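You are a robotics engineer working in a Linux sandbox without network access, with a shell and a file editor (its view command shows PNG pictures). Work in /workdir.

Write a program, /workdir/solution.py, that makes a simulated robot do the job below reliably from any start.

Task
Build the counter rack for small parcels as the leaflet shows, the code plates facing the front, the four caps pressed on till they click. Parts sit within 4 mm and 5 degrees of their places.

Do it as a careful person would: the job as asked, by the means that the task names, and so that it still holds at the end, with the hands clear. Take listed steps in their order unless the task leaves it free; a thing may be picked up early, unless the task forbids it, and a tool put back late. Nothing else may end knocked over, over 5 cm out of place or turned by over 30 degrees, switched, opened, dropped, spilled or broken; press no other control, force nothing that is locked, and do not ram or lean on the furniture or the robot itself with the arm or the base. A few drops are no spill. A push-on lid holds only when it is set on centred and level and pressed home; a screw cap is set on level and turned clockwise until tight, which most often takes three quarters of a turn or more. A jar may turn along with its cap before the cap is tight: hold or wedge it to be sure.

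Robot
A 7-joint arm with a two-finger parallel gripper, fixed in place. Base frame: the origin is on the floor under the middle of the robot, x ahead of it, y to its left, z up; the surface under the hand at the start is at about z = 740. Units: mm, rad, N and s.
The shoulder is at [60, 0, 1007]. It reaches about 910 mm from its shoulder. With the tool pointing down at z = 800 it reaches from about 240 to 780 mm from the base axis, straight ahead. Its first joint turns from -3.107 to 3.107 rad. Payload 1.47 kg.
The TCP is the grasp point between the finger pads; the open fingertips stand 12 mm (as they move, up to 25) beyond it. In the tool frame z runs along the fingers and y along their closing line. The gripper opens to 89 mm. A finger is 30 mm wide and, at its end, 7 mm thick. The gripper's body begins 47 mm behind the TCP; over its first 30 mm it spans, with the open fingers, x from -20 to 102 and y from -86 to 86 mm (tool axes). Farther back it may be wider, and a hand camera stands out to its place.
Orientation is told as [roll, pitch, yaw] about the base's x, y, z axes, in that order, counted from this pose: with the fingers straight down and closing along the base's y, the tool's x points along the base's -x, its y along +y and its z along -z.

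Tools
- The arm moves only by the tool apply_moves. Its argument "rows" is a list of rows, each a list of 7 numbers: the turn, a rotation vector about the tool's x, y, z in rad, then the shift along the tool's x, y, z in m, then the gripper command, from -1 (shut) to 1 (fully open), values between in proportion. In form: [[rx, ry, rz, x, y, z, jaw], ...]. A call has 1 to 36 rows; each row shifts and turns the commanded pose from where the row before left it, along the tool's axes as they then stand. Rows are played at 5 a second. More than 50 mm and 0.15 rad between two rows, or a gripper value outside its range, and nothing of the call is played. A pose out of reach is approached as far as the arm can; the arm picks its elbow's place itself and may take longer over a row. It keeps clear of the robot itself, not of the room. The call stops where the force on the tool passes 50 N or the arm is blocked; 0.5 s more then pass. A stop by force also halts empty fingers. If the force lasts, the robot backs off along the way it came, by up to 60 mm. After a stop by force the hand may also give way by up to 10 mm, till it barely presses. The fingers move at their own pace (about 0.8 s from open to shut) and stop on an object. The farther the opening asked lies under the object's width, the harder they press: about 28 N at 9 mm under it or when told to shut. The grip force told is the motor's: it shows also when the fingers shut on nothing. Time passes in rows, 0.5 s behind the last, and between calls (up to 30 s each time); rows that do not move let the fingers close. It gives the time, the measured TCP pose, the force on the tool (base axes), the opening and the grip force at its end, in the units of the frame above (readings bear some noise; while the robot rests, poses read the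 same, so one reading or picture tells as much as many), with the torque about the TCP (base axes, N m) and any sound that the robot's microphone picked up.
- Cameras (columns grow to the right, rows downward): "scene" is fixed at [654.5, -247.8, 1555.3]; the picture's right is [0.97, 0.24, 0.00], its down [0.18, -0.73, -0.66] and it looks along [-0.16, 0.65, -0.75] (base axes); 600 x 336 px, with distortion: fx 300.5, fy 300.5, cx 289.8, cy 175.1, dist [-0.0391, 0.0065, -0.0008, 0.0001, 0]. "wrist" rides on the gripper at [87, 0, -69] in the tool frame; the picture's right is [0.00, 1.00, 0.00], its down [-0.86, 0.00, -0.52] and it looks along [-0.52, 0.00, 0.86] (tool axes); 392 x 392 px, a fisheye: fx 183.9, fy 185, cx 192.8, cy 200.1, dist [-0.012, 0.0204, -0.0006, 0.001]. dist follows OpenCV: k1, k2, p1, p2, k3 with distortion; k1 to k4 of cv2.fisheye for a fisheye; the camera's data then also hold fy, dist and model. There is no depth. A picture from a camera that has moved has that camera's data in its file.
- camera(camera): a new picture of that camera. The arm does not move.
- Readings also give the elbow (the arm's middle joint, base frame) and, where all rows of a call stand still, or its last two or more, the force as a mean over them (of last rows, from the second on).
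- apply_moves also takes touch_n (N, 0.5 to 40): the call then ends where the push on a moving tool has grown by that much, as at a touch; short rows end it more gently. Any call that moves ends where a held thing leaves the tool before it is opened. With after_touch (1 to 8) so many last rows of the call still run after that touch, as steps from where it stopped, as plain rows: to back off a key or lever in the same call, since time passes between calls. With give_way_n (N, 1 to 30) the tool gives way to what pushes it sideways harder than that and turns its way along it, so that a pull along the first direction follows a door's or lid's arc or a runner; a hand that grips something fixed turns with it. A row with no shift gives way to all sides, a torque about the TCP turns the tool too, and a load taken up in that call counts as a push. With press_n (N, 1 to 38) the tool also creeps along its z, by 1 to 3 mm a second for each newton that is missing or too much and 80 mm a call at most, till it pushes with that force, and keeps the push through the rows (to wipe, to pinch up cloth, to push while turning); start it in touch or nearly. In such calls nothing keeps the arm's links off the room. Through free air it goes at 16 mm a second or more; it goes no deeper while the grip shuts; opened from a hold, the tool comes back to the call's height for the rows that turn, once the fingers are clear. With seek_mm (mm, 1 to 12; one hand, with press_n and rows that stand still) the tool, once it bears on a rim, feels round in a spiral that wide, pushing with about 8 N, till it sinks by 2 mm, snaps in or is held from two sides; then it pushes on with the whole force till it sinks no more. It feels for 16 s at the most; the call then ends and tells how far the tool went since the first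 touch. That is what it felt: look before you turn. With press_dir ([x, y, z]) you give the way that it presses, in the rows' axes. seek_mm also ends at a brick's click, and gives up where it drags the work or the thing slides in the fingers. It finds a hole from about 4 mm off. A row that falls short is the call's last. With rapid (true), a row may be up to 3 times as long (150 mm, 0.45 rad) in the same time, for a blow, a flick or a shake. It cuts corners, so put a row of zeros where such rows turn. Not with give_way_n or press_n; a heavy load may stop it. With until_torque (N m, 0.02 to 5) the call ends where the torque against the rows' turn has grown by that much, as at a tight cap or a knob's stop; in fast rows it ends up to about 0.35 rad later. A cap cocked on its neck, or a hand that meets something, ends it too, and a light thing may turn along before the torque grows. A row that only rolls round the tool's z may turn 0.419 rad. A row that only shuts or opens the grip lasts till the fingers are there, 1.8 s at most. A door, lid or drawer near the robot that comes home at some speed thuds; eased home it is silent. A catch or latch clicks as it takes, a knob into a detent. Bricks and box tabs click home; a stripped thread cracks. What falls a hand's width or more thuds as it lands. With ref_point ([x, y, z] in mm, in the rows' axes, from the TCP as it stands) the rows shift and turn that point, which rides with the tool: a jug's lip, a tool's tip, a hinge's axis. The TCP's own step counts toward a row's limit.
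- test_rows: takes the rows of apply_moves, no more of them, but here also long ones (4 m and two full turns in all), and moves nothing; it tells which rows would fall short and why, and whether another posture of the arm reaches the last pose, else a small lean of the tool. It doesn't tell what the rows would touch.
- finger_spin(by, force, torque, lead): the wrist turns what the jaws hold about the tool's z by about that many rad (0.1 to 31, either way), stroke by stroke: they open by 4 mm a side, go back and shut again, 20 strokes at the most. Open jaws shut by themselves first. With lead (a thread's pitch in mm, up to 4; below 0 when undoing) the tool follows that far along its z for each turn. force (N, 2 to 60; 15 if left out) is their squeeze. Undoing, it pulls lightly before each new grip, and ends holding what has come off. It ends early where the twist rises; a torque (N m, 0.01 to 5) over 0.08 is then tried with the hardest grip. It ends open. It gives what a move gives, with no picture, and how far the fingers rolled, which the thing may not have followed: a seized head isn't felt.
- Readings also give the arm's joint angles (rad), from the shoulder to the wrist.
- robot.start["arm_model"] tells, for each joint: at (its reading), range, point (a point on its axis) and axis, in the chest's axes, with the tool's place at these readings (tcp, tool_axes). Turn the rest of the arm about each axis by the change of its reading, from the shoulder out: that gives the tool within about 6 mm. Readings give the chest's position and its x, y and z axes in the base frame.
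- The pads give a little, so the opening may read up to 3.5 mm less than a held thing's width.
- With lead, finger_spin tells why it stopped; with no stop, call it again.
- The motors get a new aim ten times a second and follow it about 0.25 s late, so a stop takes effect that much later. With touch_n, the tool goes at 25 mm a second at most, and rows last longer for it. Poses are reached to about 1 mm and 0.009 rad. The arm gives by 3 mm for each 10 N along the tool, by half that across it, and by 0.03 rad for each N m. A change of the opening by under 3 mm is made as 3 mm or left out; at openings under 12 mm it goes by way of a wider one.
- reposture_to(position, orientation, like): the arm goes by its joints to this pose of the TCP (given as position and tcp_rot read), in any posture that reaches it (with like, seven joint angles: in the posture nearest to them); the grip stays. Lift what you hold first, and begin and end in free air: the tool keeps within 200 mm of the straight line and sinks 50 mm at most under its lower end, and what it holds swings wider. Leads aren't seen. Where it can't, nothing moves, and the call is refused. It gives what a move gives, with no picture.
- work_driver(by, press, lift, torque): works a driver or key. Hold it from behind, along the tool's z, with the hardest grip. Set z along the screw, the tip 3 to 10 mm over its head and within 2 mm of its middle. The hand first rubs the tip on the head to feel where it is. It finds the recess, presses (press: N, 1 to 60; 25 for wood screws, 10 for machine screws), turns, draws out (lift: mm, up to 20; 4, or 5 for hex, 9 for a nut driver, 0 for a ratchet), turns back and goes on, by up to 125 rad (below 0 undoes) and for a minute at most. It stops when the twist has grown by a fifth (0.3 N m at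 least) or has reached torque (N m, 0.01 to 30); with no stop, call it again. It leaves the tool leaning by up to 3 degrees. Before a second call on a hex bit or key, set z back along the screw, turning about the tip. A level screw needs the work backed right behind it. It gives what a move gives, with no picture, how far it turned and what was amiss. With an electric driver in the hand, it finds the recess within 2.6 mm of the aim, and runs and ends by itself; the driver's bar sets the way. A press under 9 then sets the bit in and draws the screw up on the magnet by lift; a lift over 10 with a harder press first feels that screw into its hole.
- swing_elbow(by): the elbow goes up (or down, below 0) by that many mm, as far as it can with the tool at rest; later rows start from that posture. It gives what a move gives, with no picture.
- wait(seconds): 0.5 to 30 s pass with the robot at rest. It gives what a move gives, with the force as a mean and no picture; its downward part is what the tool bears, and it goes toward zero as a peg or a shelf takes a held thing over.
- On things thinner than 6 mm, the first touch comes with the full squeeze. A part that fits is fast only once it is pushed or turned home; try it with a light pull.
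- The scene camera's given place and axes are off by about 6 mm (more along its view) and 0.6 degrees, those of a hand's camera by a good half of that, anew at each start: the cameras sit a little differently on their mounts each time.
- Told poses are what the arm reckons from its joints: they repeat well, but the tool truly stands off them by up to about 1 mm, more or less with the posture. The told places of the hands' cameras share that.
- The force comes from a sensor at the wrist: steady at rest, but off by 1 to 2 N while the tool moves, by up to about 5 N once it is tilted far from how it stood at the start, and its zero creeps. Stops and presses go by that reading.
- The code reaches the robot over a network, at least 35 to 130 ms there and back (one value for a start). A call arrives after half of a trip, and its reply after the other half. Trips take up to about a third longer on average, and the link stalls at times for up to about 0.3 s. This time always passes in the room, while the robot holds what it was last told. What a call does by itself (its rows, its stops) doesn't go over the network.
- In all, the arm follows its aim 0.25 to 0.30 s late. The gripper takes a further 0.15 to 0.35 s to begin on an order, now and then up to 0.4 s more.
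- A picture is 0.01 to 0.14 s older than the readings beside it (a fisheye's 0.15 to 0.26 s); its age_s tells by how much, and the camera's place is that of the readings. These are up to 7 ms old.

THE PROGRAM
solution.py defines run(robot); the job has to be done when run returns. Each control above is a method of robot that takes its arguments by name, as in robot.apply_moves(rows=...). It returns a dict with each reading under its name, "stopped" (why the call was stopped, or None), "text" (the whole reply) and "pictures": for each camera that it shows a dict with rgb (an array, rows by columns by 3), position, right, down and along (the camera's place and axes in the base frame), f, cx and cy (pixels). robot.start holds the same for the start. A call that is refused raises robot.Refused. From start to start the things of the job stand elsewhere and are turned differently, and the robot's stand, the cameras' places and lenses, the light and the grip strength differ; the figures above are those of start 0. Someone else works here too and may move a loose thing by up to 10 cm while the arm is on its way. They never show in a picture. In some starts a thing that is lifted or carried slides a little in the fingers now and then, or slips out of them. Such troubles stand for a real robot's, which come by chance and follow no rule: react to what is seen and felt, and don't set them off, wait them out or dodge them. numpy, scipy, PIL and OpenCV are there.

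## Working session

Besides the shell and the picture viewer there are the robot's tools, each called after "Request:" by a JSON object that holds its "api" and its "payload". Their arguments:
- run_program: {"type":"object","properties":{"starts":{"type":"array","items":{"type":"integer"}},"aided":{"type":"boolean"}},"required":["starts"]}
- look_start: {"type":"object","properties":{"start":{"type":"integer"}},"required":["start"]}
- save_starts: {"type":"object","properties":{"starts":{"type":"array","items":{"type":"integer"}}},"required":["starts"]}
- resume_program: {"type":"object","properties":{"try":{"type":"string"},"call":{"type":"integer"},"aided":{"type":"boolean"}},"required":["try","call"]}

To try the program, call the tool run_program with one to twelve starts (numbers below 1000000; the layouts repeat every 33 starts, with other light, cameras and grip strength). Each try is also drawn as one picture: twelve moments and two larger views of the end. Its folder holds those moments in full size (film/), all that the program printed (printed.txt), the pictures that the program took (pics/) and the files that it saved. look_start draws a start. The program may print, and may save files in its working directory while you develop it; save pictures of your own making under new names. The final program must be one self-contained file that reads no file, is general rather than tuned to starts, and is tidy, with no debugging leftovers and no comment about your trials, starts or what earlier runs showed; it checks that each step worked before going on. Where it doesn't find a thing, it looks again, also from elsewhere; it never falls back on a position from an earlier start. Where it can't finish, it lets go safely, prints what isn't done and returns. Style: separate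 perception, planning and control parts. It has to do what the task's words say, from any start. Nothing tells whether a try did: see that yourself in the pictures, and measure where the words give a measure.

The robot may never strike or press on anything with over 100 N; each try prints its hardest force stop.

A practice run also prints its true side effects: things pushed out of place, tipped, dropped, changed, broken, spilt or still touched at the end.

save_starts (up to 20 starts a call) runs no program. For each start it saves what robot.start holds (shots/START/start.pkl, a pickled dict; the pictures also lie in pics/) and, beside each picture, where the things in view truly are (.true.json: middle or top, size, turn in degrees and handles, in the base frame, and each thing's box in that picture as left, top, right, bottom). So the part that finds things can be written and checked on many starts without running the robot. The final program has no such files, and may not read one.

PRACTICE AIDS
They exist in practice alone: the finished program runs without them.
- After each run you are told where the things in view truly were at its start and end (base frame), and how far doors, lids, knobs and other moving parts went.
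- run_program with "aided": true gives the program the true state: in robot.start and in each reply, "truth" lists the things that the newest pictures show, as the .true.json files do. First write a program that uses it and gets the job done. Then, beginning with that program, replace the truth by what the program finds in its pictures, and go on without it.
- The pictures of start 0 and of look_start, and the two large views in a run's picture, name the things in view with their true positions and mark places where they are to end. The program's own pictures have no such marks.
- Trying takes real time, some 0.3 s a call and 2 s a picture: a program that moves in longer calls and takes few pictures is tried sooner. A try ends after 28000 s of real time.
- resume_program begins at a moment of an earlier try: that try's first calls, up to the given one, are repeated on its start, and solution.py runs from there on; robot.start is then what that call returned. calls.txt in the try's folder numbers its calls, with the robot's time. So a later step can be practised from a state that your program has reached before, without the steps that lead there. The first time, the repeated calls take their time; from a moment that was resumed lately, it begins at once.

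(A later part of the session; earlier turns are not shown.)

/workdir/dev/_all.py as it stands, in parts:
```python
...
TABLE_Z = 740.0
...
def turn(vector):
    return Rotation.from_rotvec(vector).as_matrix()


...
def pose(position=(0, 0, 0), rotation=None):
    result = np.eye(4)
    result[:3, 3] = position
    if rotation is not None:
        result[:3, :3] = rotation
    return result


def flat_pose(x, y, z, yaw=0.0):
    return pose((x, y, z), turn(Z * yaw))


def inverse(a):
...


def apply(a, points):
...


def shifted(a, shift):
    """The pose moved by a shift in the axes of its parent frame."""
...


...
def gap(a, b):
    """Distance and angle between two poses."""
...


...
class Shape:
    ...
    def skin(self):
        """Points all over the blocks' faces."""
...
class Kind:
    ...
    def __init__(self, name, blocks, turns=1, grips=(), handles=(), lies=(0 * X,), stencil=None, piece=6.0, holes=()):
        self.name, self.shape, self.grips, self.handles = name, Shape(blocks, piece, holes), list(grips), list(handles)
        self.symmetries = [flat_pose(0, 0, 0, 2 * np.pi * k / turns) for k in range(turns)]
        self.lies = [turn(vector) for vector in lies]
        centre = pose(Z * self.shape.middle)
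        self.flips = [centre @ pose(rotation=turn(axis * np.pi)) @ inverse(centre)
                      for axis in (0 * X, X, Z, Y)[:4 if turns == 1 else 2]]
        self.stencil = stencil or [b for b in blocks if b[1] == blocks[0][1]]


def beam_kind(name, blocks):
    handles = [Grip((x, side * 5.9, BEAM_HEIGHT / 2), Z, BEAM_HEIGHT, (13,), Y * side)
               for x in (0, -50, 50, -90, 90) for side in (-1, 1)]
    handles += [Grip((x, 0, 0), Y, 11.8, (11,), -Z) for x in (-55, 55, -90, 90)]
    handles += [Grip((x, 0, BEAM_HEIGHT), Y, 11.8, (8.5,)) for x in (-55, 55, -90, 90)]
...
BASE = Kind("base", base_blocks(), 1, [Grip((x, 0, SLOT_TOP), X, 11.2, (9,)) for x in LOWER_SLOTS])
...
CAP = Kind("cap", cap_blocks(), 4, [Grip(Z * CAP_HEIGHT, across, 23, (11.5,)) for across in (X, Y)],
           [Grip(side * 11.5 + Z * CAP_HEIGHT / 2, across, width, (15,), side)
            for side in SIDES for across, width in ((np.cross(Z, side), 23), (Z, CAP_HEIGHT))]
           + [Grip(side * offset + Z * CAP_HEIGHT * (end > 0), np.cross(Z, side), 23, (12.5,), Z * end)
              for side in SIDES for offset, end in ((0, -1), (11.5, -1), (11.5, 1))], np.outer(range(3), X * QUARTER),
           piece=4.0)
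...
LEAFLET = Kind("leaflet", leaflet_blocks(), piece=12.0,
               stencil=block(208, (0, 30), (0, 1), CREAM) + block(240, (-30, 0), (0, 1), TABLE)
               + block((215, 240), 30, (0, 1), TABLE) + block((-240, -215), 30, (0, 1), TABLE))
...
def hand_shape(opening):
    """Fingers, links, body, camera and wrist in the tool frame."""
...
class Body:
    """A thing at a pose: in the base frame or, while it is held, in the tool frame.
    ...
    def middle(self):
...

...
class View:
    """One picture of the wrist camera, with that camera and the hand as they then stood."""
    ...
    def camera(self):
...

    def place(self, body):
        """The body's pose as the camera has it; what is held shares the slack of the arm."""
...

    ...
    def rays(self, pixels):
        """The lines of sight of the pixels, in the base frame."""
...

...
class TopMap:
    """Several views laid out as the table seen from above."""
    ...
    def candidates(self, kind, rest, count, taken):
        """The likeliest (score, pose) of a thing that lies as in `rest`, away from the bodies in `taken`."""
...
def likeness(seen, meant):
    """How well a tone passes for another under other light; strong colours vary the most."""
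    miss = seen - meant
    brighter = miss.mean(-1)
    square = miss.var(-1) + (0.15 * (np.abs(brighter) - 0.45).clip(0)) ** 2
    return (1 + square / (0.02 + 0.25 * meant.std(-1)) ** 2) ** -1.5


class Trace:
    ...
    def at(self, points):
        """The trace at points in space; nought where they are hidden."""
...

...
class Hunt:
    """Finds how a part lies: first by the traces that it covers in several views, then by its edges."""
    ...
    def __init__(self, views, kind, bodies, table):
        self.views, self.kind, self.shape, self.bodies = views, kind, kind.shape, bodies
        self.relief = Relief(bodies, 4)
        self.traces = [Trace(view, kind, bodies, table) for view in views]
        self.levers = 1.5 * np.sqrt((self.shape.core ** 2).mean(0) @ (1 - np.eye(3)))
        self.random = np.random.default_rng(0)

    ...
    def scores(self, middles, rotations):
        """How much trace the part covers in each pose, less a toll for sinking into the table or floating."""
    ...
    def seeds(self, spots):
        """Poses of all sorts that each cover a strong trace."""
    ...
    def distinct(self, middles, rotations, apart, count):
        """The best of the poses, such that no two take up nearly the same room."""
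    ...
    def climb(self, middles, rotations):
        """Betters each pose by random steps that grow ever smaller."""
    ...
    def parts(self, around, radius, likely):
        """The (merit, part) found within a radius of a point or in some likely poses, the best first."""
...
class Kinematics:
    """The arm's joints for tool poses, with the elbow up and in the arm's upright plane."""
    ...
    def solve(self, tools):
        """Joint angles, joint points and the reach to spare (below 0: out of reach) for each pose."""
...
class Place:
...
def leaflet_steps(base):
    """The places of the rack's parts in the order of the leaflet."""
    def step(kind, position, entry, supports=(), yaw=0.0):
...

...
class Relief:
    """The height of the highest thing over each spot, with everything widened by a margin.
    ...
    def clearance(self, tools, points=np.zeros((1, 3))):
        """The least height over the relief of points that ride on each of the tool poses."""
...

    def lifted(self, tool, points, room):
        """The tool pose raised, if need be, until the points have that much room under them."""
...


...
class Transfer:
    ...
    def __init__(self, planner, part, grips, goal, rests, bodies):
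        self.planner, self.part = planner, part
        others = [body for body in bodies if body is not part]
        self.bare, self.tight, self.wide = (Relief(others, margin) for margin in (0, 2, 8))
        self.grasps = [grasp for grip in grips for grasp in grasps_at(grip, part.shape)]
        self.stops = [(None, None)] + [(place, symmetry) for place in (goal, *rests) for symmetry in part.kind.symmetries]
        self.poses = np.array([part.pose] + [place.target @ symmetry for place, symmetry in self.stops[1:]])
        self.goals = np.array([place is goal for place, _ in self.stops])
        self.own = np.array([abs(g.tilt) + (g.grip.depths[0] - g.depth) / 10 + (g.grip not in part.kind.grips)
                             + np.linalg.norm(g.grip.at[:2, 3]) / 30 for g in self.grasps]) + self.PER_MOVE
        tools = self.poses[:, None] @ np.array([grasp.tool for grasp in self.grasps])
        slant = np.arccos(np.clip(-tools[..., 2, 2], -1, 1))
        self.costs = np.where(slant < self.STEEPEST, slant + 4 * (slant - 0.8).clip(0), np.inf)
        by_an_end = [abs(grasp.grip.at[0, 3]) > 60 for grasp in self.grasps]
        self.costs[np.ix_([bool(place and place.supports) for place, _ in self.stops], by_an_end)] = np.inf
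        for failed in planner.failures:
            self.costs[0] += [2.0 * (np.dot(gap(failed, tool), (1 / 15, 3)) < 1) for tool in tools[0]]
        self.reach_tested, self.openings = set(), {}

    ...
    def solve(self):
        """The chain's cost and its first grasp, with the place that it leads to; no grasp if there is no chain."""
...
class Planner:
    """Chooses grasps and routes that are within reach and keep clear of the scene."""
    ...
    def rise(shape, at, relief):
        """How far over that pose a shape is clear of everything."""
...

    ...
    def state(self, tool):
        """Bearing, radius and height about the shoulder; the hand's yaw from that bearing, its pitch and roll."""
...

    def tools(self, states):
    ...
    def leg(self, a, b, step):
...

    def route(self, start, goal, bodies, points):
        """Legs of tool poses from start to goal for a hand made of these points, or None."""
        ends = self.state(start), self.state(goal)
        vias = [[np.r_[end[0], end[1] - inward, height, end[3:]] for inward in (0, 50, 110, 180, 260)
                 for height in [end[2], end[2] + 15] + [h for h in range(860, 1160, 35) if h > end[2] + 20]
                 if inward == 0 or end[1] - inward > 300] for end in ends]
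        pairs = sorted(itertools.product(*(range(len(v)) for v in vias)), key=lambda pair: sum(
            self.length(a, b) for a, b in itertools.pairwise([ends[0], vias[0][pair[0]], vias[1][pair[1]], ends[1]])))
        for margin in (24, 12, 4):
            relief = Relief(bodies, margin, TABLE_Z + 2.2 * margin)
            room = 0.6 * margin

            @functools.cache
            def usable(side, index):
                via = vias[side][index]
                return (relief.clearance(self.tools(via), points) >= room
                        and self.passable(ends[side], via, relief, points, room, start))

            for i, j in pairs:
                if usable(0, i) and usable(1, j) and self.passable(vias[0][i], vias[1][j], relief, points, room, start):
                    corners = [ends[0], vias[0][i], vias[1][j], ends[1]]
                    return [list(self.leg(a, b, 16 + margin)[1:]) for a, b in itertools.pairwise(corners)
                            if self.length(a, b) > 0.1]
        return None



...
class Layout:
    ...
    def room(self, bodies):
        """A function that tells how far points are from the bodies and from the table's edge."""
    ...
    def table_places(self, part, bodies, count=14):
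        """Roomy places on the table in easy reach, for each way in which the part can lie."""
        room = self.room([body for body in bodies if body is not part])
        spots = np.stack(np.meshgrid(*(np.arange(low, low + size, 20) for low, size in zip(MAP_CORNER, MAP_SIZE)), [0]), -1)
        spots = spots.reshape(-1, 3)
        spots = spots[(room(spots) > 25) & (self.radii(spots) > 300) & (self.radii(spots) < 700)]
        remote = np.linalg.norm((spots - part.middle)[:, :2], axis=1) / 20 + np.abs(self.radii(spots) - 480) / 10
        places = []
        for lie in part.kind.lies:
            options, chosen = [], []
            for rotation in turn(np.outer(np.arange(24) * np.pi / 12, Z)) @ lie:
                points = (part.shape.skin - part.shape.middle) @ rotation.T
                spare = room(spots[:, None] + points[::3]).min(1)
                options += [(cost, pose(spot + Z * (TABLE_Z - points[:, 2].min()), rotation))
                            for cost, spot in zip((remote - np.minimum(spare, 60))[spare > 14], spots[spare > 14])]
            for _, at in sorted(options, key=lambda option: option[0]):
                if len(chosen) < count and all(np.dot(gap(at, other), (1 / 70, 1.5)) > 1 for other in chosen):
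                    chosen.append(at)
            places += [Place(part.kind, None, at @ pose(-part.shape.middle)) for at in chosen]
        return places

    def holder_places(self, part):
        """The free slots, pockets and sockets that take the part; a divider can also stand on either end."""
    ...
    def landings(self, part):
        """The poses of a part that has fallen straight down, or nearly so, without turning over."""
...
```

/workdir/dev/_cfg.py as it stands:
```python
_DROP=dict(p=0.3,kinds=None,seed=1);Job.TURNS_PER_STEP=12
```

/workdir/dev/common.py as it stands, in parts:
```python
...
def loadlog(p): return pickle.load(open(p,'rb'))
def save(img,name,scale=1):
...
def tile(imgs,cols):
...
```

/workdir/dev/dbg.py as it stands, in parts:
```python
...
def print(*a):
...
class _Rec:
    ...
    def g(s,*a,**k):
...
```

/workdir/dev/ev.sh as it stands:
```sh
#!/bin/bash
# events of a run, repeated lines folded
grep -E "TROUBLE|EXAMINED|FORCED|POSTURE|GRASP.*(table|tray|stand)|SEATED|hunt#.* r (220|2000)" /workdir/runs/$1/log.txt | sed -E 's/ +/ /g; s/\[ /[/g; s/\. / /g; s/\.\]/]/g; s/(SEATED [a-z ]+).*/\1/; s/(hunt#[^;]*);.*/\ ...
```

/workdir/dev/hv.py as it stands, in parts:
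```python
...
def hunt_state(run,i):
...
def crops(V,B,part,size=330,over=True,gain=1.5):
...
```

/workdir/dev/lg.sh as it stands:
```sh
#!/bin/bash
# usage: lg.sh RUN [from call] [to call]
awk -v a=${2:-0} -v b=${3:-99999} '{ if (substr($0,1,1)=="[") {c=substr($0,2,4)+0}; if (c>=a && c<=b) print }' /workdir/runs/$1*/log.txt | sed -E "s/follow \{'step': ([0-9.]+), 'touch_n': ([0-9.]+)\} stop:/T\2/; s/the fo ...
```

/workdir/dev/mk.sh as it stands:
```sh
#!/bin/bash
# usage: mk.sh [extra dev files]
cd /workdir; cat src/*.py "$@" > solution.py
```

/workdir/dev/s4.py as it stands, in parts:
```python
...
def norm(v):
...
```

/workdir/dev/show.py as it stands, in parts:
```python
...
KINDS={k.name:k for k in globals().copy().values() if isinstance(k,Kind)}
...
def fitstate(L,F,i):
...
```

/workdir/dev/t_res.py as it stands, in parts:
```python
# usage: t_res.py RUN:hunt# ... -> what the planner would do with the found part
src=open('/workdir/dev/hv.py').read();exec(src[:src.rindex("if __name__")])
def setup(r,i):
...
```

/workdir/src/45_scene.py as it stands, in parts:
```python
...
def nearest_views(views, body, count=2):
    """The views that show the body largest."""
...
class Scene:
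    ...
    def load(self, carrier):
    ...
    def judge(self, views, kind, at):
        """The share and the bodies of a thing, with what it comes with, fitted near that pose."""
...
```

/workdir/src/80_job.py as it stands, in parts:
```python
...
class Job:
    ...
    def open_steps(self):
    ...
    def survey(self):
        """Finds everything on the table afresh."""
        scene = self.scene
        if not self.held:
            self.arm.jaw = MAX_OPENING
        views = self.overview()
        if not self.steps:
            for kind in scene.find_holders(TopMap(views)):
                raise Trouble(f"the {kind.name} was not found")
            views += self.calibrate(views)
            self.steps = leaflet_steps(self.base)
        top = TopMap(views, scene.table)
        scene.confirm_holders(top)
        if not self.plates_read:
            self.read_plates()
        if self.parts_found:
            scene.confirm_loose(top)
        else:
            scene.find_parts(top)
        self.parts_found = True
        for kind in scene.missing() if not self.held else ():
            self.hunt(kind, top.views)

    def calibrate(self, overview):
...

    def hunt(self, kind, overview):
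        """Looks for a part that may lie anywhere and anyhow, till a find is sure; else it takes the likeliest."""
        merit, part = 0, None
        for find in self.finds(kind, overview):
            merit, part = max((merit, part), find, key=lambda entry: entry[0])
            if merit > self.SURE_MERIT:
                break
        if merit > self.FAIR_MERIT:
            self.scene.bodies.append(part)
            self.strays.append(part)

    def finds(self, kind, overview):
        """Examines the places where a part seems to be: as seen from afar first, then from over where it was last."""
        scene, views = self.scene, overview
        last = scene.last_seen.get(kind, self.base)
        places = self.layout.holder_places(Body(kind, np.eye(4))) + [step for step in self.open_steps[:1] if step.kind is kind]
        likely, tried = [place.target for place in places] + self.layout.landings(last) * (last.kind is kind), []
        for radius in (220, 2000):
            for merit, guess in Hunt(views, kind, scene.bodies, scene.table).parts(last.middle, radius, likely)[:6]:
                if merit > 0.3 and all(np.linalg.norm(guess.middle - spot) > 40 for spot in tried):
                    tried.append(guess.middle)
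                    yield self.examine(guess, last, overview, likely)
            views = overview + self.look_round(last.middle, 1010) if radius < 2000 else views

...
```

```bash
cd /workdir; W=190 dev/lg.sh 034_start29 1147 1186 | grep -v "SURVEY" | head -50; X="POSTURE|hunt" dev/ev.sh 034_start31 520 570 | head -6; grep -n -m1 -B12 "no free way" runs/034_start27/log.txt | cut -c1-200
```

```text
[1148 2856] fit#270 cap 0.50 (-0.7 0.2 0 | 0 0 0.3);
[1148 2856] flips cap [0.28] -> [0.71] 
[1148 2856] GRASP cap at [ 0. 0. 14.5] out [0. 0. 1.] w 23 tilt 50 slant 2 depth 11.5 open 45 -> step
[1150 2860] T5 None left (0.1 -0.3 0 | -0.1 -0.2 -0.1) F [0.5 0.2 0.8] w 44.8 
[1152 2864] T10 None left (-0.2 0.1 -0.4 | 0 -0.1 0) F [0.2 0.2 0.6] w 23.2 
[1153 2864] fit#271 held cap slid -0.5 tell 0.33 (-0.6 0 -0.5 | 0 0 0)
[1153 2864] TOOK cap w 23.2 F [0.2 0.2 0.6] q [0.3 0.1]
[1155 2869] fit#272 base 0.50 (-0.3 -0.5 0 | 0 0 0);
[1155 2869] fit#273 post 00 (0 0 0 | 0 0 0);
[1155 2869] fit#274 held cap slid 0.1 tell 0.55 (-0.4 0 -0.3 | 0 0 0)
[1157 2873] T4 None left (0.8 0.3 -1.3 | 0.1 0.3 0.4) F [-0.5 0.3 5.3] w 23.2 
[1158 2873] fit#275 base 0.58 (0.3 0.1 0.1 | 0 0 -0.2);
[1158 2873] fit#276 post 00 (0 0 0 | 0 0 0);
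[1158 2873] fit#277 held cap slid 0.1 tell 0.54 (-0.3 0 -0.3 | 0 0 0)
[1159 2877] T4 None left (2.2 0.1 -2.4 | 0.3 0.3 0.3) F [-0.5 0.6 7.6] w 23.2 
[1160 2878] T3 row 3:he force on the tool left (18.2 -0.6 -16.1 | 0.1 0.2 0.1) F [-0.3 0.6 3.5] w 23.2 
[1160 2878] LOWER cap False height 17.3 q [0. 1.9] 
[1162 2880] T4 None left (1.2 0.6 -0.5 | -0.1 -0.1 0) F [-0.3 0.3 4.6] w 23.2 
[1163 2880] fit#278 base 0.54 (0.2 0.4 0.2 | 0 0 -0.2);
[1163 2880] fit#279 post 00 (0 0 0 | 0 0 0);
[1163 2880] fit#280 held cap SLID 9.3 tell 0.52 (-6.6 0.1 6.6 | 0 0 0)
[1164 2884] T4 None left (0.1 0.5 0.2 | -0.3 -0.2 0.1) F [-0.4 0.7 2.7] w 23.2 
[1165 2886] T3 row 4:he force on the tool left (12.0 0.8 -8.8 | -0.3 -0.2 0.1) F [-0.3 0.2 3.3] w 23.2 
[1166 2888] T12 row 7:he force on the tool left (11.6 0.9 -9.2 | 0.4 0 0.3) F [-0.1 0.1 3.7] w 23.2 
[1166 2888] LOWER cap False height 7.8 q [0. 1.9] 
[1168 2890] T4 None left (-0.6 0.5 0.3 | 0.1 0 -0.2) F [-0.1 0.2 2.6] w 23.2 
[1169 2890] fit#281 base 0.54 (0.1 0.4 0.5 | 0 0 -0.1);
[1169 2890] fit#282 post 00 (0 0 0 | 0 0 0);
[1169 2890] fit#283 held cap slid 0.1 tell 0.52 (0 0.1 0.1 | 0 0 0)
[1170 2894] T4 None left (-0.1 -0.5 0 | 0.1 0 -0.2) F [-0.3 0.4 2.5] w 23.2 
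[1171 2895] T3 row 4:he force on the tool left (10.7 -0.2 -9.4 | 0.1 0 -0.2) F [-0.7 0.2 3.3] w 23.2 
[1172 2897] T12 row 7:he force on the tool left (11.2 0.2 -9.1 | -0.3 0.2 0.3) F [-0.3 0.8 3.4] w 23.2 
[1172 2897] LOWER cap False height 7.4 q [0. 1.9] 
[1174 2899] T4 None left (-0.5 -0.3 0 | -0.2 0 -0.3) F [0. 0.3 2.5] w 23.2 
[1175 2899] fit#284 base 0.55 (-0.3 -0.4 0.3 | 0 0 0.2);
[1175 2899] fit#285 post 00 (0 0 0 | 0 0 0);
[1175 2899] fit#286 held cap slid 0.1 tell 0.54 (0 0.1 0.2 | 0 0 0)
[1176 2902] T4 None left (-0.7 -0.4 0.2 | -0.3 0 -0.2) F [-0.2 0.5 2.6] w 23.2 
[1177 2904] T3 row 4:he force on the tool left (10.2 -0.6 -9.3 | -0.2 -0.1 -0.1) F [-0.4 0.3 3.4] w 23.2 
[1178 2906] T12 row 7:he force on the tool left (10.3 -0.6 -9.3 | 0.5 0 0) F [-0.8 0.3 3.3] w 23.2 
[1179 2908] T22 row 11(23.9 -1.0 -20.3 | 0.3 0.1 0.1) F [-0.6 0.2 3.3] w 23.2 
[1179 2908] LOWER cap True height 6.4 q [0. 1.9] 
[1182 2912] fit#287 cap 0.31 (-0.8 -0.7 0.1 | 0 0 0); base 0.57 (0 -0.3 0.3 | 0 0 0);
[1184 2922] T24 None left (3.1 -0.3 -9.9 | -0.3 0.2 0) F [-0.3 0. 12.5] w 0 
[1185 2924] TROUBLE the cap does not click home
PRINT Looking again: the cap does not click home.
525 SEATED divider 
534 FORCED DROP wire back [246.5 632.9 982.6]
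536 TROUBLE the wire back slipped out of the fingers
555 TROUBLE a wire back was not found
304-[376   831]   fit#121 held divider slid 0.2 tell 0.72 (1.1 0.2 0.4 | -0.0 -0.0 0.1)
305-[377   835]   follow {'step': 5, 'touch_n': 4} stop: None left (-0.2 -0.5 0.1 | -0.1 0.0 -0.1) F [-0.1  0.4  0.6] w 2.8 
306-[378   837]   follow {'step': 4, 'touch_n': 3} stop: row 7:he force on the tool  left (1.0 0.1 -5.8 | -0.1 0.3 -0.1) F [-0.4 -0.1  1. ] w 2.8 
307-[378   837] LOWER divider True height -1.1 q [ 0.2 -0.2] 
308-[381   841]   fit#122 divider 0.79 (0.2 0.6 0.1 | -0.1 0.0 -0.1); base 0.76 (-0.1 0.1 -0.2 | -0.0 0.0 0.1);
309-[381   841] SEATED divider (0.2 1.6 1.6 | -0.1 0.0 -0.3)
310-[383   850]   fit#123 wire back 0.82 (0.9 -0.5 0.1 | -0.0 0.0 0.1);
311-[383   850] GRASP wire back at [ 0.  0. 52.] out [0. 0. 1.] w 8 tilt -10 slant 10 depth 19 open 30 -> step
312-[385   854]   follow {'step': 5, 'touch_n': 5} stop: None left (-0.1 0.1 0.7 | -0.1 -0.2 0.1) F [0.1 0.5 0.6] w 30.0 
313-[387   858]   follow {'step': 12, 'touch_n': 10} stop: None left (-0.2 -0.1 0.1 | -0.0 -0.1 0.0) F [ 0.4  0.5 -0.4] w 8.0 
314-[388   858]   fit#124 held wire back slid -0.5 tell 0.74 (-0.0 0.3 -0.5 | 0.0 -0.1 0.0)
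315-[388   858] TOOK wire back w 8.0 F [ 0.4  0.5 -0.4] q [ 0.3 -1.5]
316:[388   858] TROUBLE there is no free way for the arm
```

```bash
cd /workdir; dev/mk.sh dev/dbg.py; cat > dev/t_route.py <<'E'
# usage: t_route.py RUN fit# call -> state with the held part
exec(open('/workdir/dev/show.py').read().split("if __name__")[0])
def held_state(r,f):
    d=glob.glob(f'/workdir/runs/{r}*')[0];L=loadlog(d+'/log.pkl');V,B,n,m=loadlog(d+'/fits.pkl')[f]
    B=[Body(KINDS[k],p,h) for k,p,h in B];v=View(L[V[0][0]][2]['pictures']['wrist'],V[0][1],m)
    return L,B,v,Planner(Kinematics(L[0][2]))
if __name__=='__main__':
    L,B,v,P=held_state(sys.argv[1],int(sys.argv[2]));part=B[0]
    base=[b for b in B if b.kind is BASE][0];step=[s for s in leaflet_steps(base) if s.kind is part.kind][0]
    pts=np.r_[hand_shape(8).skin,apply(part.pose,part.shape.skin)]
    print('start',P.state(v.tool).round(2).tolist(),P.kinematics.solve([v.tool])[2],[Relief(B,m).clearance(v.tool,pts) for m in (0,4,8,12)])
    s=P.state(v.tool)
    for h in range(860,1160,35):
        row=[]
        for inward in (0,25,50,110,180):
            t=P.tools(np.r_[s[0],s[1]-inward,h,s[3:]]);row.append('%4.0f/%4.0f'%(P.kinematics.solve(t)[2][0],Relief(B,4).clearance(t,pts)))
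        print(h,row)
    for y in part.kind.symmetries:
        seat=base.pose@step.seat@y;g=shifted(seat@inverse(part.pose),Z*P.rise(part.shape,seat,Relief(B,8)))
        aside=g[:3,1]*-np.sign(g[:2,1]@g[:2,3])*30;e=Relief(B,12).lifted(shifted(g,aside),pts,12)
        print('goal',P.state(g).round(2).tolist(),P.state(e).round(2).tolist(),P.kinematics.solve([g,e])[2],P.kinematics.solve([g,e])[0][:,6],P.route(v.tool,e,B,pts) is not None)
E
python dev/t_route.py 034_start27 124
```

```text
start [0.81, 715.7, 817.67, 4.8, -0.18, 0.0] [9.4] [18.3426513671875, 18.3426513671875, 1.53460693359375, -23.34686279296875]
860 ['   5/  61', '  29/ -27', '  54/ -30', ' 112/-111', ' 180/-111']
895 ['  -1/  96', '  23/   8', '  47/   5', ' 105/ -76', ' 172/ -76']
930 ['  -1/ 131', '  15/  43', '  39/  40', '  96/ -41', ' 161/ -41']
965 ['  -1/ 166', '   5/  78', '  28/  75', '  84/  -6', ' 149/  -6']
1000 ['  -1/ 201', '  -1/ 113', '  16/ 110', '  71/  29', ' 134/  29']
1035 ['  -1/ 236', '  -1/ 148', '   2/ 145', '  56/  64', ' 117/  64']
1070 ['  -1/ 271', '  -1/ 183', '  -1/ 180', '  39/  99', '  98/  99']
1105 ['  -1/ 306', '  -1/ 218', '  -1/ 215', '  21/ 134', '  78/ 134']
1140 ['  -1/ 341', '  -1/ 253', '  -1/ 250', '   2/ 169', '  57/ 169']
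goal [0.65, 635.82, 995.09, 1.74, -0.18, 0.01] [0.64, 606.26, 1001.09, 1.74, -0.18, 0.01] [32.45 56.75] [1.32 1.3 ] False
goal [0.66, 634.65, 995.1, 4.87, -0.18, -0.01] [0.65, 605.06, 1001.1, 4.88, -0.18, -0.01] [48.29 73.26] [-1.63 -1.63] True
```

```bash
cd /workdir; cat dev/show.py | sed -n 1,60p; ls runs/034_start29/film
```

```text
# usage: show.py RUN fit# [fit#...]   (overlay of the last view of each fit; 'p12' = plain picture of call 12)
exec(open('/workdir/dev/common.py').read())
KINDS={k.name:k for k in globals().copy().values() if isinstance(k,Kind)}
def load(run):
    d=glob.glob(f'/workdir/runs/{run}*')[0];return loadlog(d+'/log.pkl'),loadlog(d+'/fits.pkl')
def fitstate(L,F,i):
    vs,bs,n,m=F[i]
    V=[View(L[j][2]['pictures']['wrist'],o,m.copy()) for j,o in vs]
    return V,[Body(KINDS[k],p,h) for k,p,h in bs],n
if __name__=='__main__':
    L,F=load(sys.argv[1]);out=[];sc=int(os.environ.get('SC',2));crop=eval(os.environ.get('CROP','(0,20,392,330)'))
    for a in sys.argv[2:]:
        if a[0]=='p':
            im=list(L[int(a[1:])][2]['pictures'].values())[-1]['rgb'].astype(np.float32)*1.3
            out.append(cv2.resize(im,None,fx=sc,fy=sc,interpolation=cv2.INTER_CUBIC)[crop[1]*sc:crop[3]*sc,crop[0]*sc:crop[2]*sc]);continue
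        V,B,n=fitstate(L,F,int(a));out.append(draw(V[-1],B,sc,crop,B[:n]))
    save(tile(out,int(os.environ.get('COLS',2))),'a.png')
00_0s.png
01_97s.png
02_177s.png
03_338s.png
04_551s.png
05_869s.png
06_1425s.png
07_1760s.png
08_2176s.png
09_2697s.png
10_3498s.png
11_4123s.png
```

```bash
cd /workdir; SC=3 CROP="(126,140,260,274)" COLS=4 python dev/show.py 034_start29 271 274 277 280 286 287 p1182 p1194
```

```text
(no output)
```

View /workdir/dev/a.png

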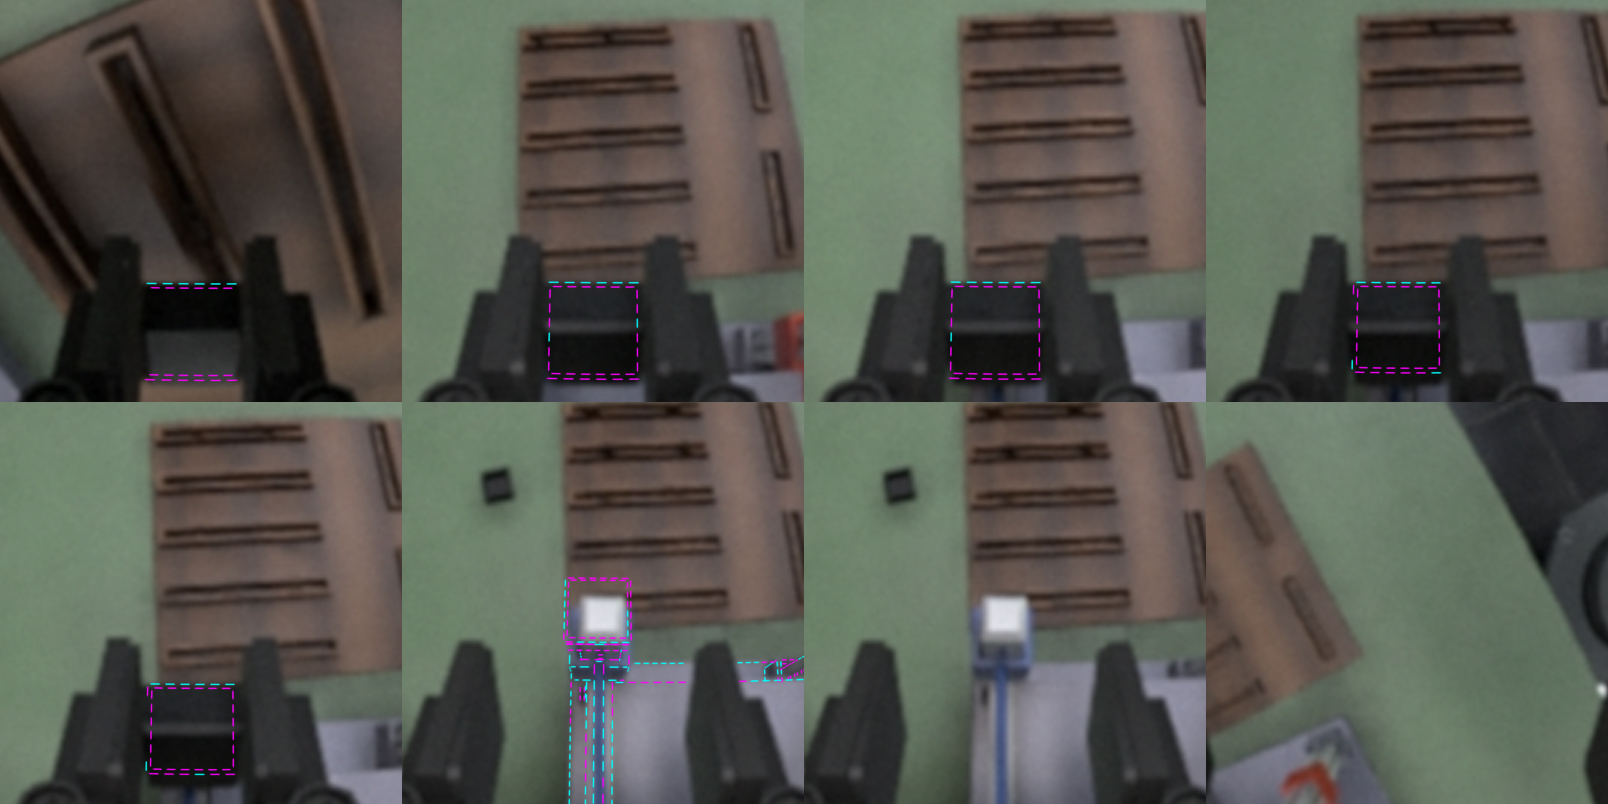

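```bash
cd /workdir; cat > dev/t_c.py <<'E'
src=open('/workdir/dev/hv.py').read();exec(src[:src.rindex("if __name__")])
L,F=load('034_start29');V,B,n=fitstate(L,F,287);v=V[0]
r=v.rays(np.array([[126+95/3,140+85/3]]))[0];e=v.camera[:3,3];p=e+r*(750-e[2])/r[2];print(p)
for i in (39,42):
    H,V,B,T=hunt_state('034_start29',i);h=Hunt(V,CAP,B,T)
    for a in (0,.4,.8,1.2):
        m,b=h.judge(flat_pose(p[0],p[1],754.5,a)@pose(rotation=turn(X*np.pi)),2.0);print(i,round(m,2),b.middle,h.scores(b.middle,b.pose[:3,:3]))
    print([(round(m,2),b.middle.round().tolist()) for m,b in h.parts(H['around'],H['radius'],H['likely'])[:6]])
out=crops(nearest_views(V,b,8),B,b,200,False)
save(tile(out,8),'a.png')
E
python dev/t_c.py
```

```text
[772.75 288.37 750.  ]
39 0.39 [773.91 288.37 748.06] -0.1381656629116472
39 0.52 [773.72 288.71 748.33] -0.10588686884366906
39 0.62 [774.08 288.07 748.17] -0.1037189399464289
39 0.58 [774.04 288.49 748.23] -0.10310222896202387
[(np.float64(0.49), [594.0, 561.0, 820.0]), (np.float64(0.41), [600.0, 562.0, 815.0]), (np.float64(0.38), [594.0, 561.0, 820.0]), (np.float64(0.33), [625.0, 339.0, 762.0]), (np.float64(0.3), [636.0, 528.0, 824.0]), (np.float64(0.29), [591.0, 555.0, 824.0])]
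42 0.57 [775.46 288.46 747.67] -0.04524872607152194
42 0.66 [774.79 287.72 748.07] 0.008930012181026117
42 0.71 [775.19 287.71 747.62] -0.012182976864257747
42 0.69 [774.82 287.31 747.99] -0.014208995299076703
[(np.float64(0.46), [603.0, 567.0, 811.0]), (np.float64(0.46), [609.0, 563.0, 811.0]), (np.float64(0.35), [668.0, 518.0, 796.0]), (np.float64(0.28), [664.0, 520.0, 793.0]), (np.float64(0.28), [663.0, 518.0, 796.0]), (np.float64(0.28), [665.0, 519.0, 791.0])]
```

View /workdir/dev/a.png

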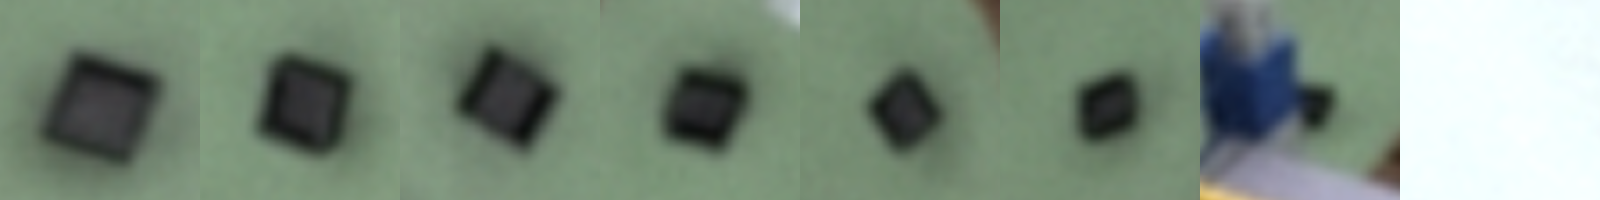

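```bash
cd /workdir; cat > dev/t_like.py <<'E'
src=open('/workdir/dev/hv.py').read();exec(src[:src.rindex("if __name__")])
import functools as ft
loadlog=ft.lru_cache(4)(loadlog)
cases=[]
for d in sorted(glob.glob('runs/03[01-9]*/hunts.pkl')+glob.glob('runs/029*/hunts.pkl')):
    r=d.split('/')[1];H=loadlog(d)
    if r[:3]=='033':continue
    seen=[]
    for i,h in enumerate(H[:-1]):
        if h['radius']==220 and 'final' in H[i+1] and H[i+1]['found'][0][0]>0.8:
            p=H[i+1]['final']
            if all(gap(p,q)[0]>15 for q in seen):cases.append((r,i,p));seen.append(p)
cases.append(('034_start29',39,flat_pose(774.8,287.5,740,.8)))
def mk(noise,slack,slope):
    def likeness(seen,meant):
        miss=seen-meant;brighter=miss.mean(-1)
        square=miss.var(-1)+(slope*(np.abs(brighter)-slack).clip(0))**2
        return (1+square/(0.02+0.25*meant.std(-1)+noise*np.exp(-seen.mean(-1)))**2)**-1.5
    return likeness
VAR=eval(sys.argv[1]);res={}
for r,i,p in cases:
    H,V,B,T=hunt_state(r,i);k=KINDS[H['kind']]
    if len(sys.argv)>2 and not any(a in k.name for a in sys.argv[2:]):continue
    row=[]
    for v in VAR:
        likeness=mk(*v);h=Hunt(V,k,B,T);h.relief=Relief([b for b in B if b.kind is not LEAFLET],4);b=Body(k,p);true=h.scores(b.middle,p[:3,:3])
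        spots=np.concatenate([t.spots(h.random,H['around'],2000) for t in h.traces]);spots=spots[np.linalg.norm(spots-b.middle,axis=1)>k.shape.size/2+25]
        m,R=h.climb(*h.distinct(*h.seeds(spots),k.shape.size/6,20));far=np.linalg.norm(m-b.middle,axis=1)>k.shape.size/2+10
        row.append((true,h.scores(m,R)[far].max(initial=0)))
    res.setdefault(k.name,[]).append(row)
for k,rows in res.items():
    a=np.array(rows);print(k,len(a),' | '.join('true %.2f/%.2f margin %.2f/%.2f'%(a[:,j,0].mean(),a[:,j,0].min(),(a[:,j,0]-a[:,j,1]).mean(),(a[:,j,0]-a[:,j,1]).min()) for j in range(len(VAR))))
E
timeout 570 python dev/t_like.py "[(0,.45,.15),(1.5,.45,.15),(1.5,.4,.3),(3,.4,.4)]" cap
```

```text
cap 11 true 0.05/-0.13 margin -0.11/-0.27 | true 0.10/-0.03 margin -0.02/-0.13 | true 0.20/0.13 margin -0.00/-0.07 | true 0.21/0.11 margin 0.01/-0.12
```

```bash
cd /workdir; export OMP_NUM_THREADS=1; (timeout 570 python dev/t_like.py "[(0,.45,.15),(1.5,.4,.3),(1.5,.45,.5),(0.7,.45,.3)]" cap post beam > /tmp/a.txt &  timeout 570 python dev/t_like.py "[(0,.45,.15),(1.5,.4,.3),(1.5,.45,.5),(0.7,.45,.3)]" plate divider wire panel > /tmp/b.txt; wait); cat /tmp/a.txt /tmp/b.txt
```

```text
post 3 true 0.12/0.08 margin 0.05/0.00 | true 0.11/0.07 margin 0.04/-0.01 | true 0.11/0.07 margin 0.03/-0.02 | true 0.12/0.08 margin 0.04/-0.00
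rear beam 8 true 0.32/0.11 margin 0.25/0.06 | true 0.29/0.10 margin 0.22/0.05 | true 0.29/0.10 margin 0.22/0.05 | true 0.30/0.11 margin 0.23/0.05
cap 11 true 0.05/-0.13 margin -0.11/-0.27 | true 0.20/0.13 margin -0.00/-0.07 | true 0.21/0.14 margin -0.00/-0.09 | true 0.16/0.06 margin -0.04/-0.14
front beam 4 true 0.23/0.17 margin 0.19/0.05 | true 0.25/0.19 margin 0.17/0.05 | true 0.25/0.18 margin 0.16/0.05 | true 0.24/0.18 margin 0.17/0.05
divider 22 true 0.25/0.03 margin 0.20/-0.01 | true 0.26/0.05 margin 0.23/-0.02 | true 0.25/0.06 margin 0.21/-0.01 | true 0.25/0.04 margin 0.21/-0.02
green code plate 2 true 0.10/0.02 margin 0.10/0.02 | true 0.14/0.04 margin 0.13/0.04 | true 0.14/0.04 margin 0.13/0.04 | true 0.12/0.04 margin 0.12/0.04
shelf panel 4 true 0.42/0.36 margin 0.34/0.23 | true 0.43/0.37 margin 0.40/0.36 | true 0.43/0.37 margin 0.41/0.37 | true 0.43/0.37 margin 0.41/0.37
purple code plate 4 true 0.24/0.15 margin 0.20/0.07 | true 0.29/0.20 margin 0.24/0.08 | true 0.29/0.20 margin 0.24/0.08 | true 0.27/0.17 margin 0.23/0.11
wire back 1 true 0.11/0.11 margin 0.05/0.05 | true 0.12/0.12 margin 0.05/0.05 | true 0.12/0.12 margin 0.07/0.07 | true 0.11/0.11 margin 0.06/0.06
```

```bash
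cd /workdir; python - <<'E'
import sys
sys.path.insert(0,'/workdir/dev'); from ed import sub
sub('42','''    """How well a tone passes for another under other light; strong colours vary the most."""
    miss = seen - meant
    brighter = miss.mean(-1)
    square = miss.var(-1) + (0.15 * (np.abs(brighter) - 0.45).clip(0)) ** 2
    return (1 + square / (0.02 + 0.25 * meant.std(-1)) ** 2) ** -1.5
''','''    """How well a tone passes for another under other light; strong colours and dark pixels vary the most."""
    miss = seen - meant
    square = miss.var(-1) + (0.3 * (np.abs(miss.mean(-1)) - 0.4).clip(0)) ** 2
    return (1 + square / (0.02 + 0.25 * meant.std(-1) + 1.5 * np.exp(-seen.mean(-1))) ** 2) ** -1.5
''')
sub('42','''        self.relief = Relief(bodies, 4)
''','''        self.relief = Relief([body for body in bodies if body.kind is not LEAFLET], 4)
''')
sub('20','''        self.stencil = stencil or [b for b in blocks if b[1] == blocks[0][1]]
''','''        self.stencil = stencil or [b for b in blocks if b[1] == blocks[0][1]]

    def lying(self, rotation):
        """The pose in which it rests on the table, so turned, with its middle over the origin."""
        lowest = ((self.shape.corners - self.shape.middle) @ rotation[2]).min()
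        return pose(Z * (TABLE_Z - lowest), rotation) @ pose(-self.shape.middle)
''')
sub('65','''                points = (part.shape.skin - part.shape.middle) @ rotation.T
                spare = room(spots[:, None] + points[::3]).min(1)
                options += [(cost, pose(spot + Z * (TABLE_Z - points[:, 2].min()), rotation))
                            for cost, spot in zip((remote - np.minimum(spare, 60))[spare > 14], spots[spare > 14])]
''','''                rest = part.kind.lying(rotation)
                spare = room(spots[:, None] + apply(rest, part.shape.skin[::3])).min(1)
                options += [(cost, shifted(rest @ pose(part.shape.middle), spot))
                            for cost, spot in zip((remote - np.minimum(spare, 60))[spare > 14], spots[spare > 14])]
''')
sub('80','''            self.hunt(kind, top.views)
''','''            self.hunt(kind, top)
''')
sub('80','''    def hunt(self, kind, overview):''','''    def hunt(self, kind, top):''')
sub('80','''self.finds(kind, overview):''','''self.finds(kind, top):''')
sub('80','''    def finds(self, kind, overview):
        """Examines the places where a part seems to be: as seen from afar first, then from over where it was last."""
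        scene, views = self.scene, overview
        last = scene.last_seen.get(kind, self.base)
        places = self.layout.holder_places(Body(kind, np.eye(4))) + [step for step in self.open_steps[:1] if step.kind is kind]
        likely, tried = [place.target for place in places] + self.layout.landings(last) * (last.kind is kind), []
''','''    def likely_poses(self, kind, top):
        """Where a part may well be: in a holder, in its place, under where it was last, or on a patch of its colour."""
        places = self.layout.holder_places(Body(kind, np.eye(4))) + self.open_steps[:1]
        poses = [place.target for place in places if place.kind is kind]
        if kind in self.scene.last_seen:
            poses += self.layout.landings(self.scene.last_seen[kind])
        return poses + [at for lie in kind.lies for _, at in top.candidates(kind, kind.lying(lie), 2, self.scene.bodies)]

    def finds(self, kind, top):
        """Examines the places where a part seems to be: as seen from afar first, then from over where it was last."""
        scene, overview, views = self.scene, top.views, top.views
        last, likely, tried = scene.last_seen.get(kind, self.base), self.likely_poses(kind, top), []
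''')
sub('60','''    def route(self, start, goal, bodies, points):
        """Legs of tool poses from start to goal for a hand made of these points, or None."""
''','''    def route(self, start, goal, bodies, points):
        """Legs of tool poses from start to goal for a hand made of these points, round by the heights if need be; or None."""
        high = [self.tools(np.r_[end[0], 480, 1090, end[3:]])[0] for end in (self.state(start), self.state(goal))]
        for stations in ([start, goal], [start, *high, goal]):
            parts = [self.short_route(a, b, bodies, points) for a, b in itertools.pairwise(stations)]
            if None not in parts:
                return [leg for legs in parts for leg in legs]
        return None

    def short_route(self, start, goal, bodies, points):
        """Up from the start, across, and down to the goal, with as wide a margin as can be; or None."""
''')
sub('60','''        by_an_end = [''','''        self.costs += [[0.12 * gap(part.pose, at)[1]] for at in self.poses]
        by_an_end = [''')
E
dev/mk.sh dev/dbg.py; python dev/t_route.py 034_start27 124 | tail -2; cat > dev/t_c.py <<'E'
src=open('/workdir/dev/hv.py').read();exec(src[:src.rindex("if __name__")])
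for i in (39,37):
    H,V,B,T=hunt_state('034_start29',i);h=Hunt(V,CAP,B,T);top=TopMap(V,T)
    c=[(s,at) for lie in CAP.lies for s,at in top.candidates(CAP,CAP.lying(lie),2,B)];print([(round(s,2),at[:3,3].round().tolist()) for s,at in c])
    print([(round(m,2),b.middle.round().tolist()) for m,b in h.parts(H['around'],H['radius'],H['likely']+[a for _,a in c])[:6]])
E
python dev/t_c.py
```

```text
goal [0.65, 635.82, 995.09, 1.74, -0.18, 0.01] [0.64, 606.26, 1001.09, 1.74, -0.18, 0.01] [32.45 56.75] [1.32 1.3 ] False
goal [0.66, 634.65, 995.1, 4.87, -0.18, -0.01] [0.65, 605.06, 1001.1, 4.88, -0.18, -0.01] [48.29 73.26] [-1.63 -1.63] True
[(np.float32(0.76), [774.0, 290.0, 740.0]), (np.float32(0.6), [478.0, 550.0, 740.0]), (np.float32(0.73), [766.0, 280.0, 752.0]), (np.float32(0.62), [469.0, 545.0, 752.0]), (np.float32(0.76), [774.0, 290.0, 754.0]), (np.float32(0.6), [478.0, 550.0, 754.0])]
[(np.float64(0.88), [774.0, 289.0, 749.0]), (np.float64(0.87), [775.0, 289.0, 748.0]), (np.float64(0.86), [775.0, 289.0, 748.0]), (np.float64(0.84), [775.0, 290.0, 748.0]), (np.float64(0.82), [774.0, 289.0, 750.0]), (np.float64(0.76), [772.0, 289.0, 752.0])]
[(np.float32(0.57), [482.0, 602.0, 740.0]), (np.float32(0.44), [446.0, 862.0, 740.0]), (np.float32(0.53), [481.0, 603.0, 752.0]), (np.float32(0.41), [441.0, 859.0, 752.0]), (np.float32(0.57), [482.0, 602.0, 754.0]), (np.float32(0.44), [446.0, 862.0, 754.0])]
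[(np.float64(0.47), [644.0, 246.0, 770.0]), (np.float64(0.45), [643.0, 246.0, 772.0]), (np.float64(0.44), [645.0, 246.0, 765.0]), (np.float64(0.43), [643.0, 248.0, 772.0]), (np.float64(0.43), [644.0, 246.0, 770.0]), (np.float64(0.42), [642.0, 245.0, 770.0])]
```

```bash
cd /workdir; cat > dev/t_c.py <<'E'
src=open('/workdir/dev/t_route.py').read();exec(src[:src.rindex("if __name__")])
L,B,v,P=held_state('034_start27',124);part=B[0];pts=np.r_[hand_shape(8).skin,apply(part.pose,part.shape.skin)]
e=P.tools([0.64, 606.26, 1001.09, 1.74, -0.18, 0.01])[0]
high=[P.tools(np.r_[end[0],480,1090,end[3:]])[0] for end in (P.state(v.tool),P.state(e))]
for a,b in itertools.pairwise([v.tool,*high,e]):print(P.short_route(a,b,B,pts) is not None,P.kinematics.solve([a,b])[2])
s=P.state(v.tool)
for m in (24,12,4):
  R=Relief(B,m,TABLE_Z+2.2*m)
  for h,i in ((895,50),(930,50),(965,50),(1000,50),(1000,110)):
    via=np.r_[s[0],s[1]-i,h,s[3:]];print(m,h,i,R.clearance(P.leg(s,via,16),pts).__round__(1),P.kinematics.solve(P.leg(s,via,60))[2])
E
python dev/t_c.py
```

```text
False [  9.4  131.02]
True [131.03 117.72]
True [117.72  55.71]
24 895 50 -69.0 [ 9.4  29.58 46.97]
24 930 50 -69.0 [ 9.4  21.57 31.32 38.49]
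24 965 50 -69.0 [ 9.4  19.8  26.1  28.15]
24 1000 50 -69.0 [ 9.4  16.28 19.72 19.65 16.07]
24 1000 110 -77.1 [ 9.4  30.97 48.67 62.09 70.94]
12 895 50 -56.1 [ 9.4  29.58 46.97]
12 930 50 -55.0 [ 9.4  21.57 31.32 38.49]
12 965 50 -54.3 [ 9.4  19.8  26.1  28.15]
12 1000 50 -53.8 [ 9.4  16.28 19.72 19.65 16.07]
12 1000 110 -56.0 [ 9.4  30.97 48.67 62.09 70.94]
4 895 50 -49.6 [ 9.4  29.58 46.97]
4 930 50 -40.9 [ 9.4  21.57 31.32 38.49]
4 965 50 -39.5 [ 9.4  19.8  26.1  28.15]
4 1000 50 -32.1 [ 9.4  16.28 19.72 19.65 16.07]
4 1000 110 -49.5 [ 9.4  30.97 48.67 62.09 70.94]
```

```bash
cd /workdir; python - <<'E'
import sys
sys.path.insert(0,'/workdir/dev'); from ed import sub
sub('60','''    def route(self, start, goal, bodies, points):
        """Legs of tool poses from start to goal for a hand made of these points, round by the heights if need be; or None."""
        high = [self.tools(np.r_[end[0], 480, 1090, end[3:]])[0] for end in (self.state(start), self.state(goal))]
        for stations in ([start, goal], [start, *high, goal]):
            parts = [self.short_route(a, b, bodies, points) for a, b in itertools.pairwise(stations)]
            if None not in parts:
                return [leg for legs in parts for leg in legs]
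        return None
''','''    def climb(self, tool, relief, points):
        """Tool poses that lead out of a tight spot: up as far as the arm reaches, and inward to reach higher."""
        state, tools = self.state(tool), [tool]
        while state[2] < 1090 and state[1] > 300:
            up, inward = state + [0, 0, 12, 0, 0, 0], state - [0, 8, 0, 0, 0, 0]
            state = up if self.kinematics.solve(self.tools(up))[2][0] > 3 else inward
            if state is inward and relief.clearance(self.tools(inward), points) < 2:
                break
            tools.append(self.tools(state)[0])
        return tools

    def route(self, start, goal, bodies, points):
        """Legs of tool poses from start to goal for a hand made of these points, or None."""
        legs = self.short_route(start, goal, bodies, points)
        if legs is not None or self.kinematics.solve([goal])[2][0] < 2:
            return legs
        up, down = (self.climb(end, Relief(bodies, 4), points) for end in (start, goal))
        legs = self.short_route(up[-1], down[-1], bodies, points)
        return None if legs is None else [up, *legs, down[::-1]]
''')
E
dev/mk.sh dev/dbg.py; time python dev/t_route.py 034_start27 124 | tail -2
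```

```text
goal [0.65, 635.82, 995.09, 1.74, -0.18, 0.01] [0.64, 606.26, 1001.09, 1.74, -0.18, 0.01] [32.45 56.75] [1.32 1.3 ] True
goal [0.66, 634.65, 995.1, 4.87, -0.18, -0.01] [0.65, 605.06, 1001.1, 4.88, -0.18, -0.01] [48.29 73.26] [-1.63 -1.63] True
real	0m4.115s
user	0m3.930s
sys	0m0.327s
```

```bash
cd /workdir; echo "_DROP=dict(p=0.2,kinds=None,seed=2);Job.TURNS_PER_STEP=10" > dev/_cfg.py; dev/mk.sh; python dev/lint.py | tail -5; dev/mk.sh dev/dbg.py dev/_cfg.py dev/drop.py
```

```text
attrs never read set()
unknown attrs {'swing_elbow', 'Refused', 'reposture_to', 'start', 'permutation', 'apply_moves', 'uniform', 'choice', 'default_rng'}
unused local candidates score
unused local candidates score
long [964]
```

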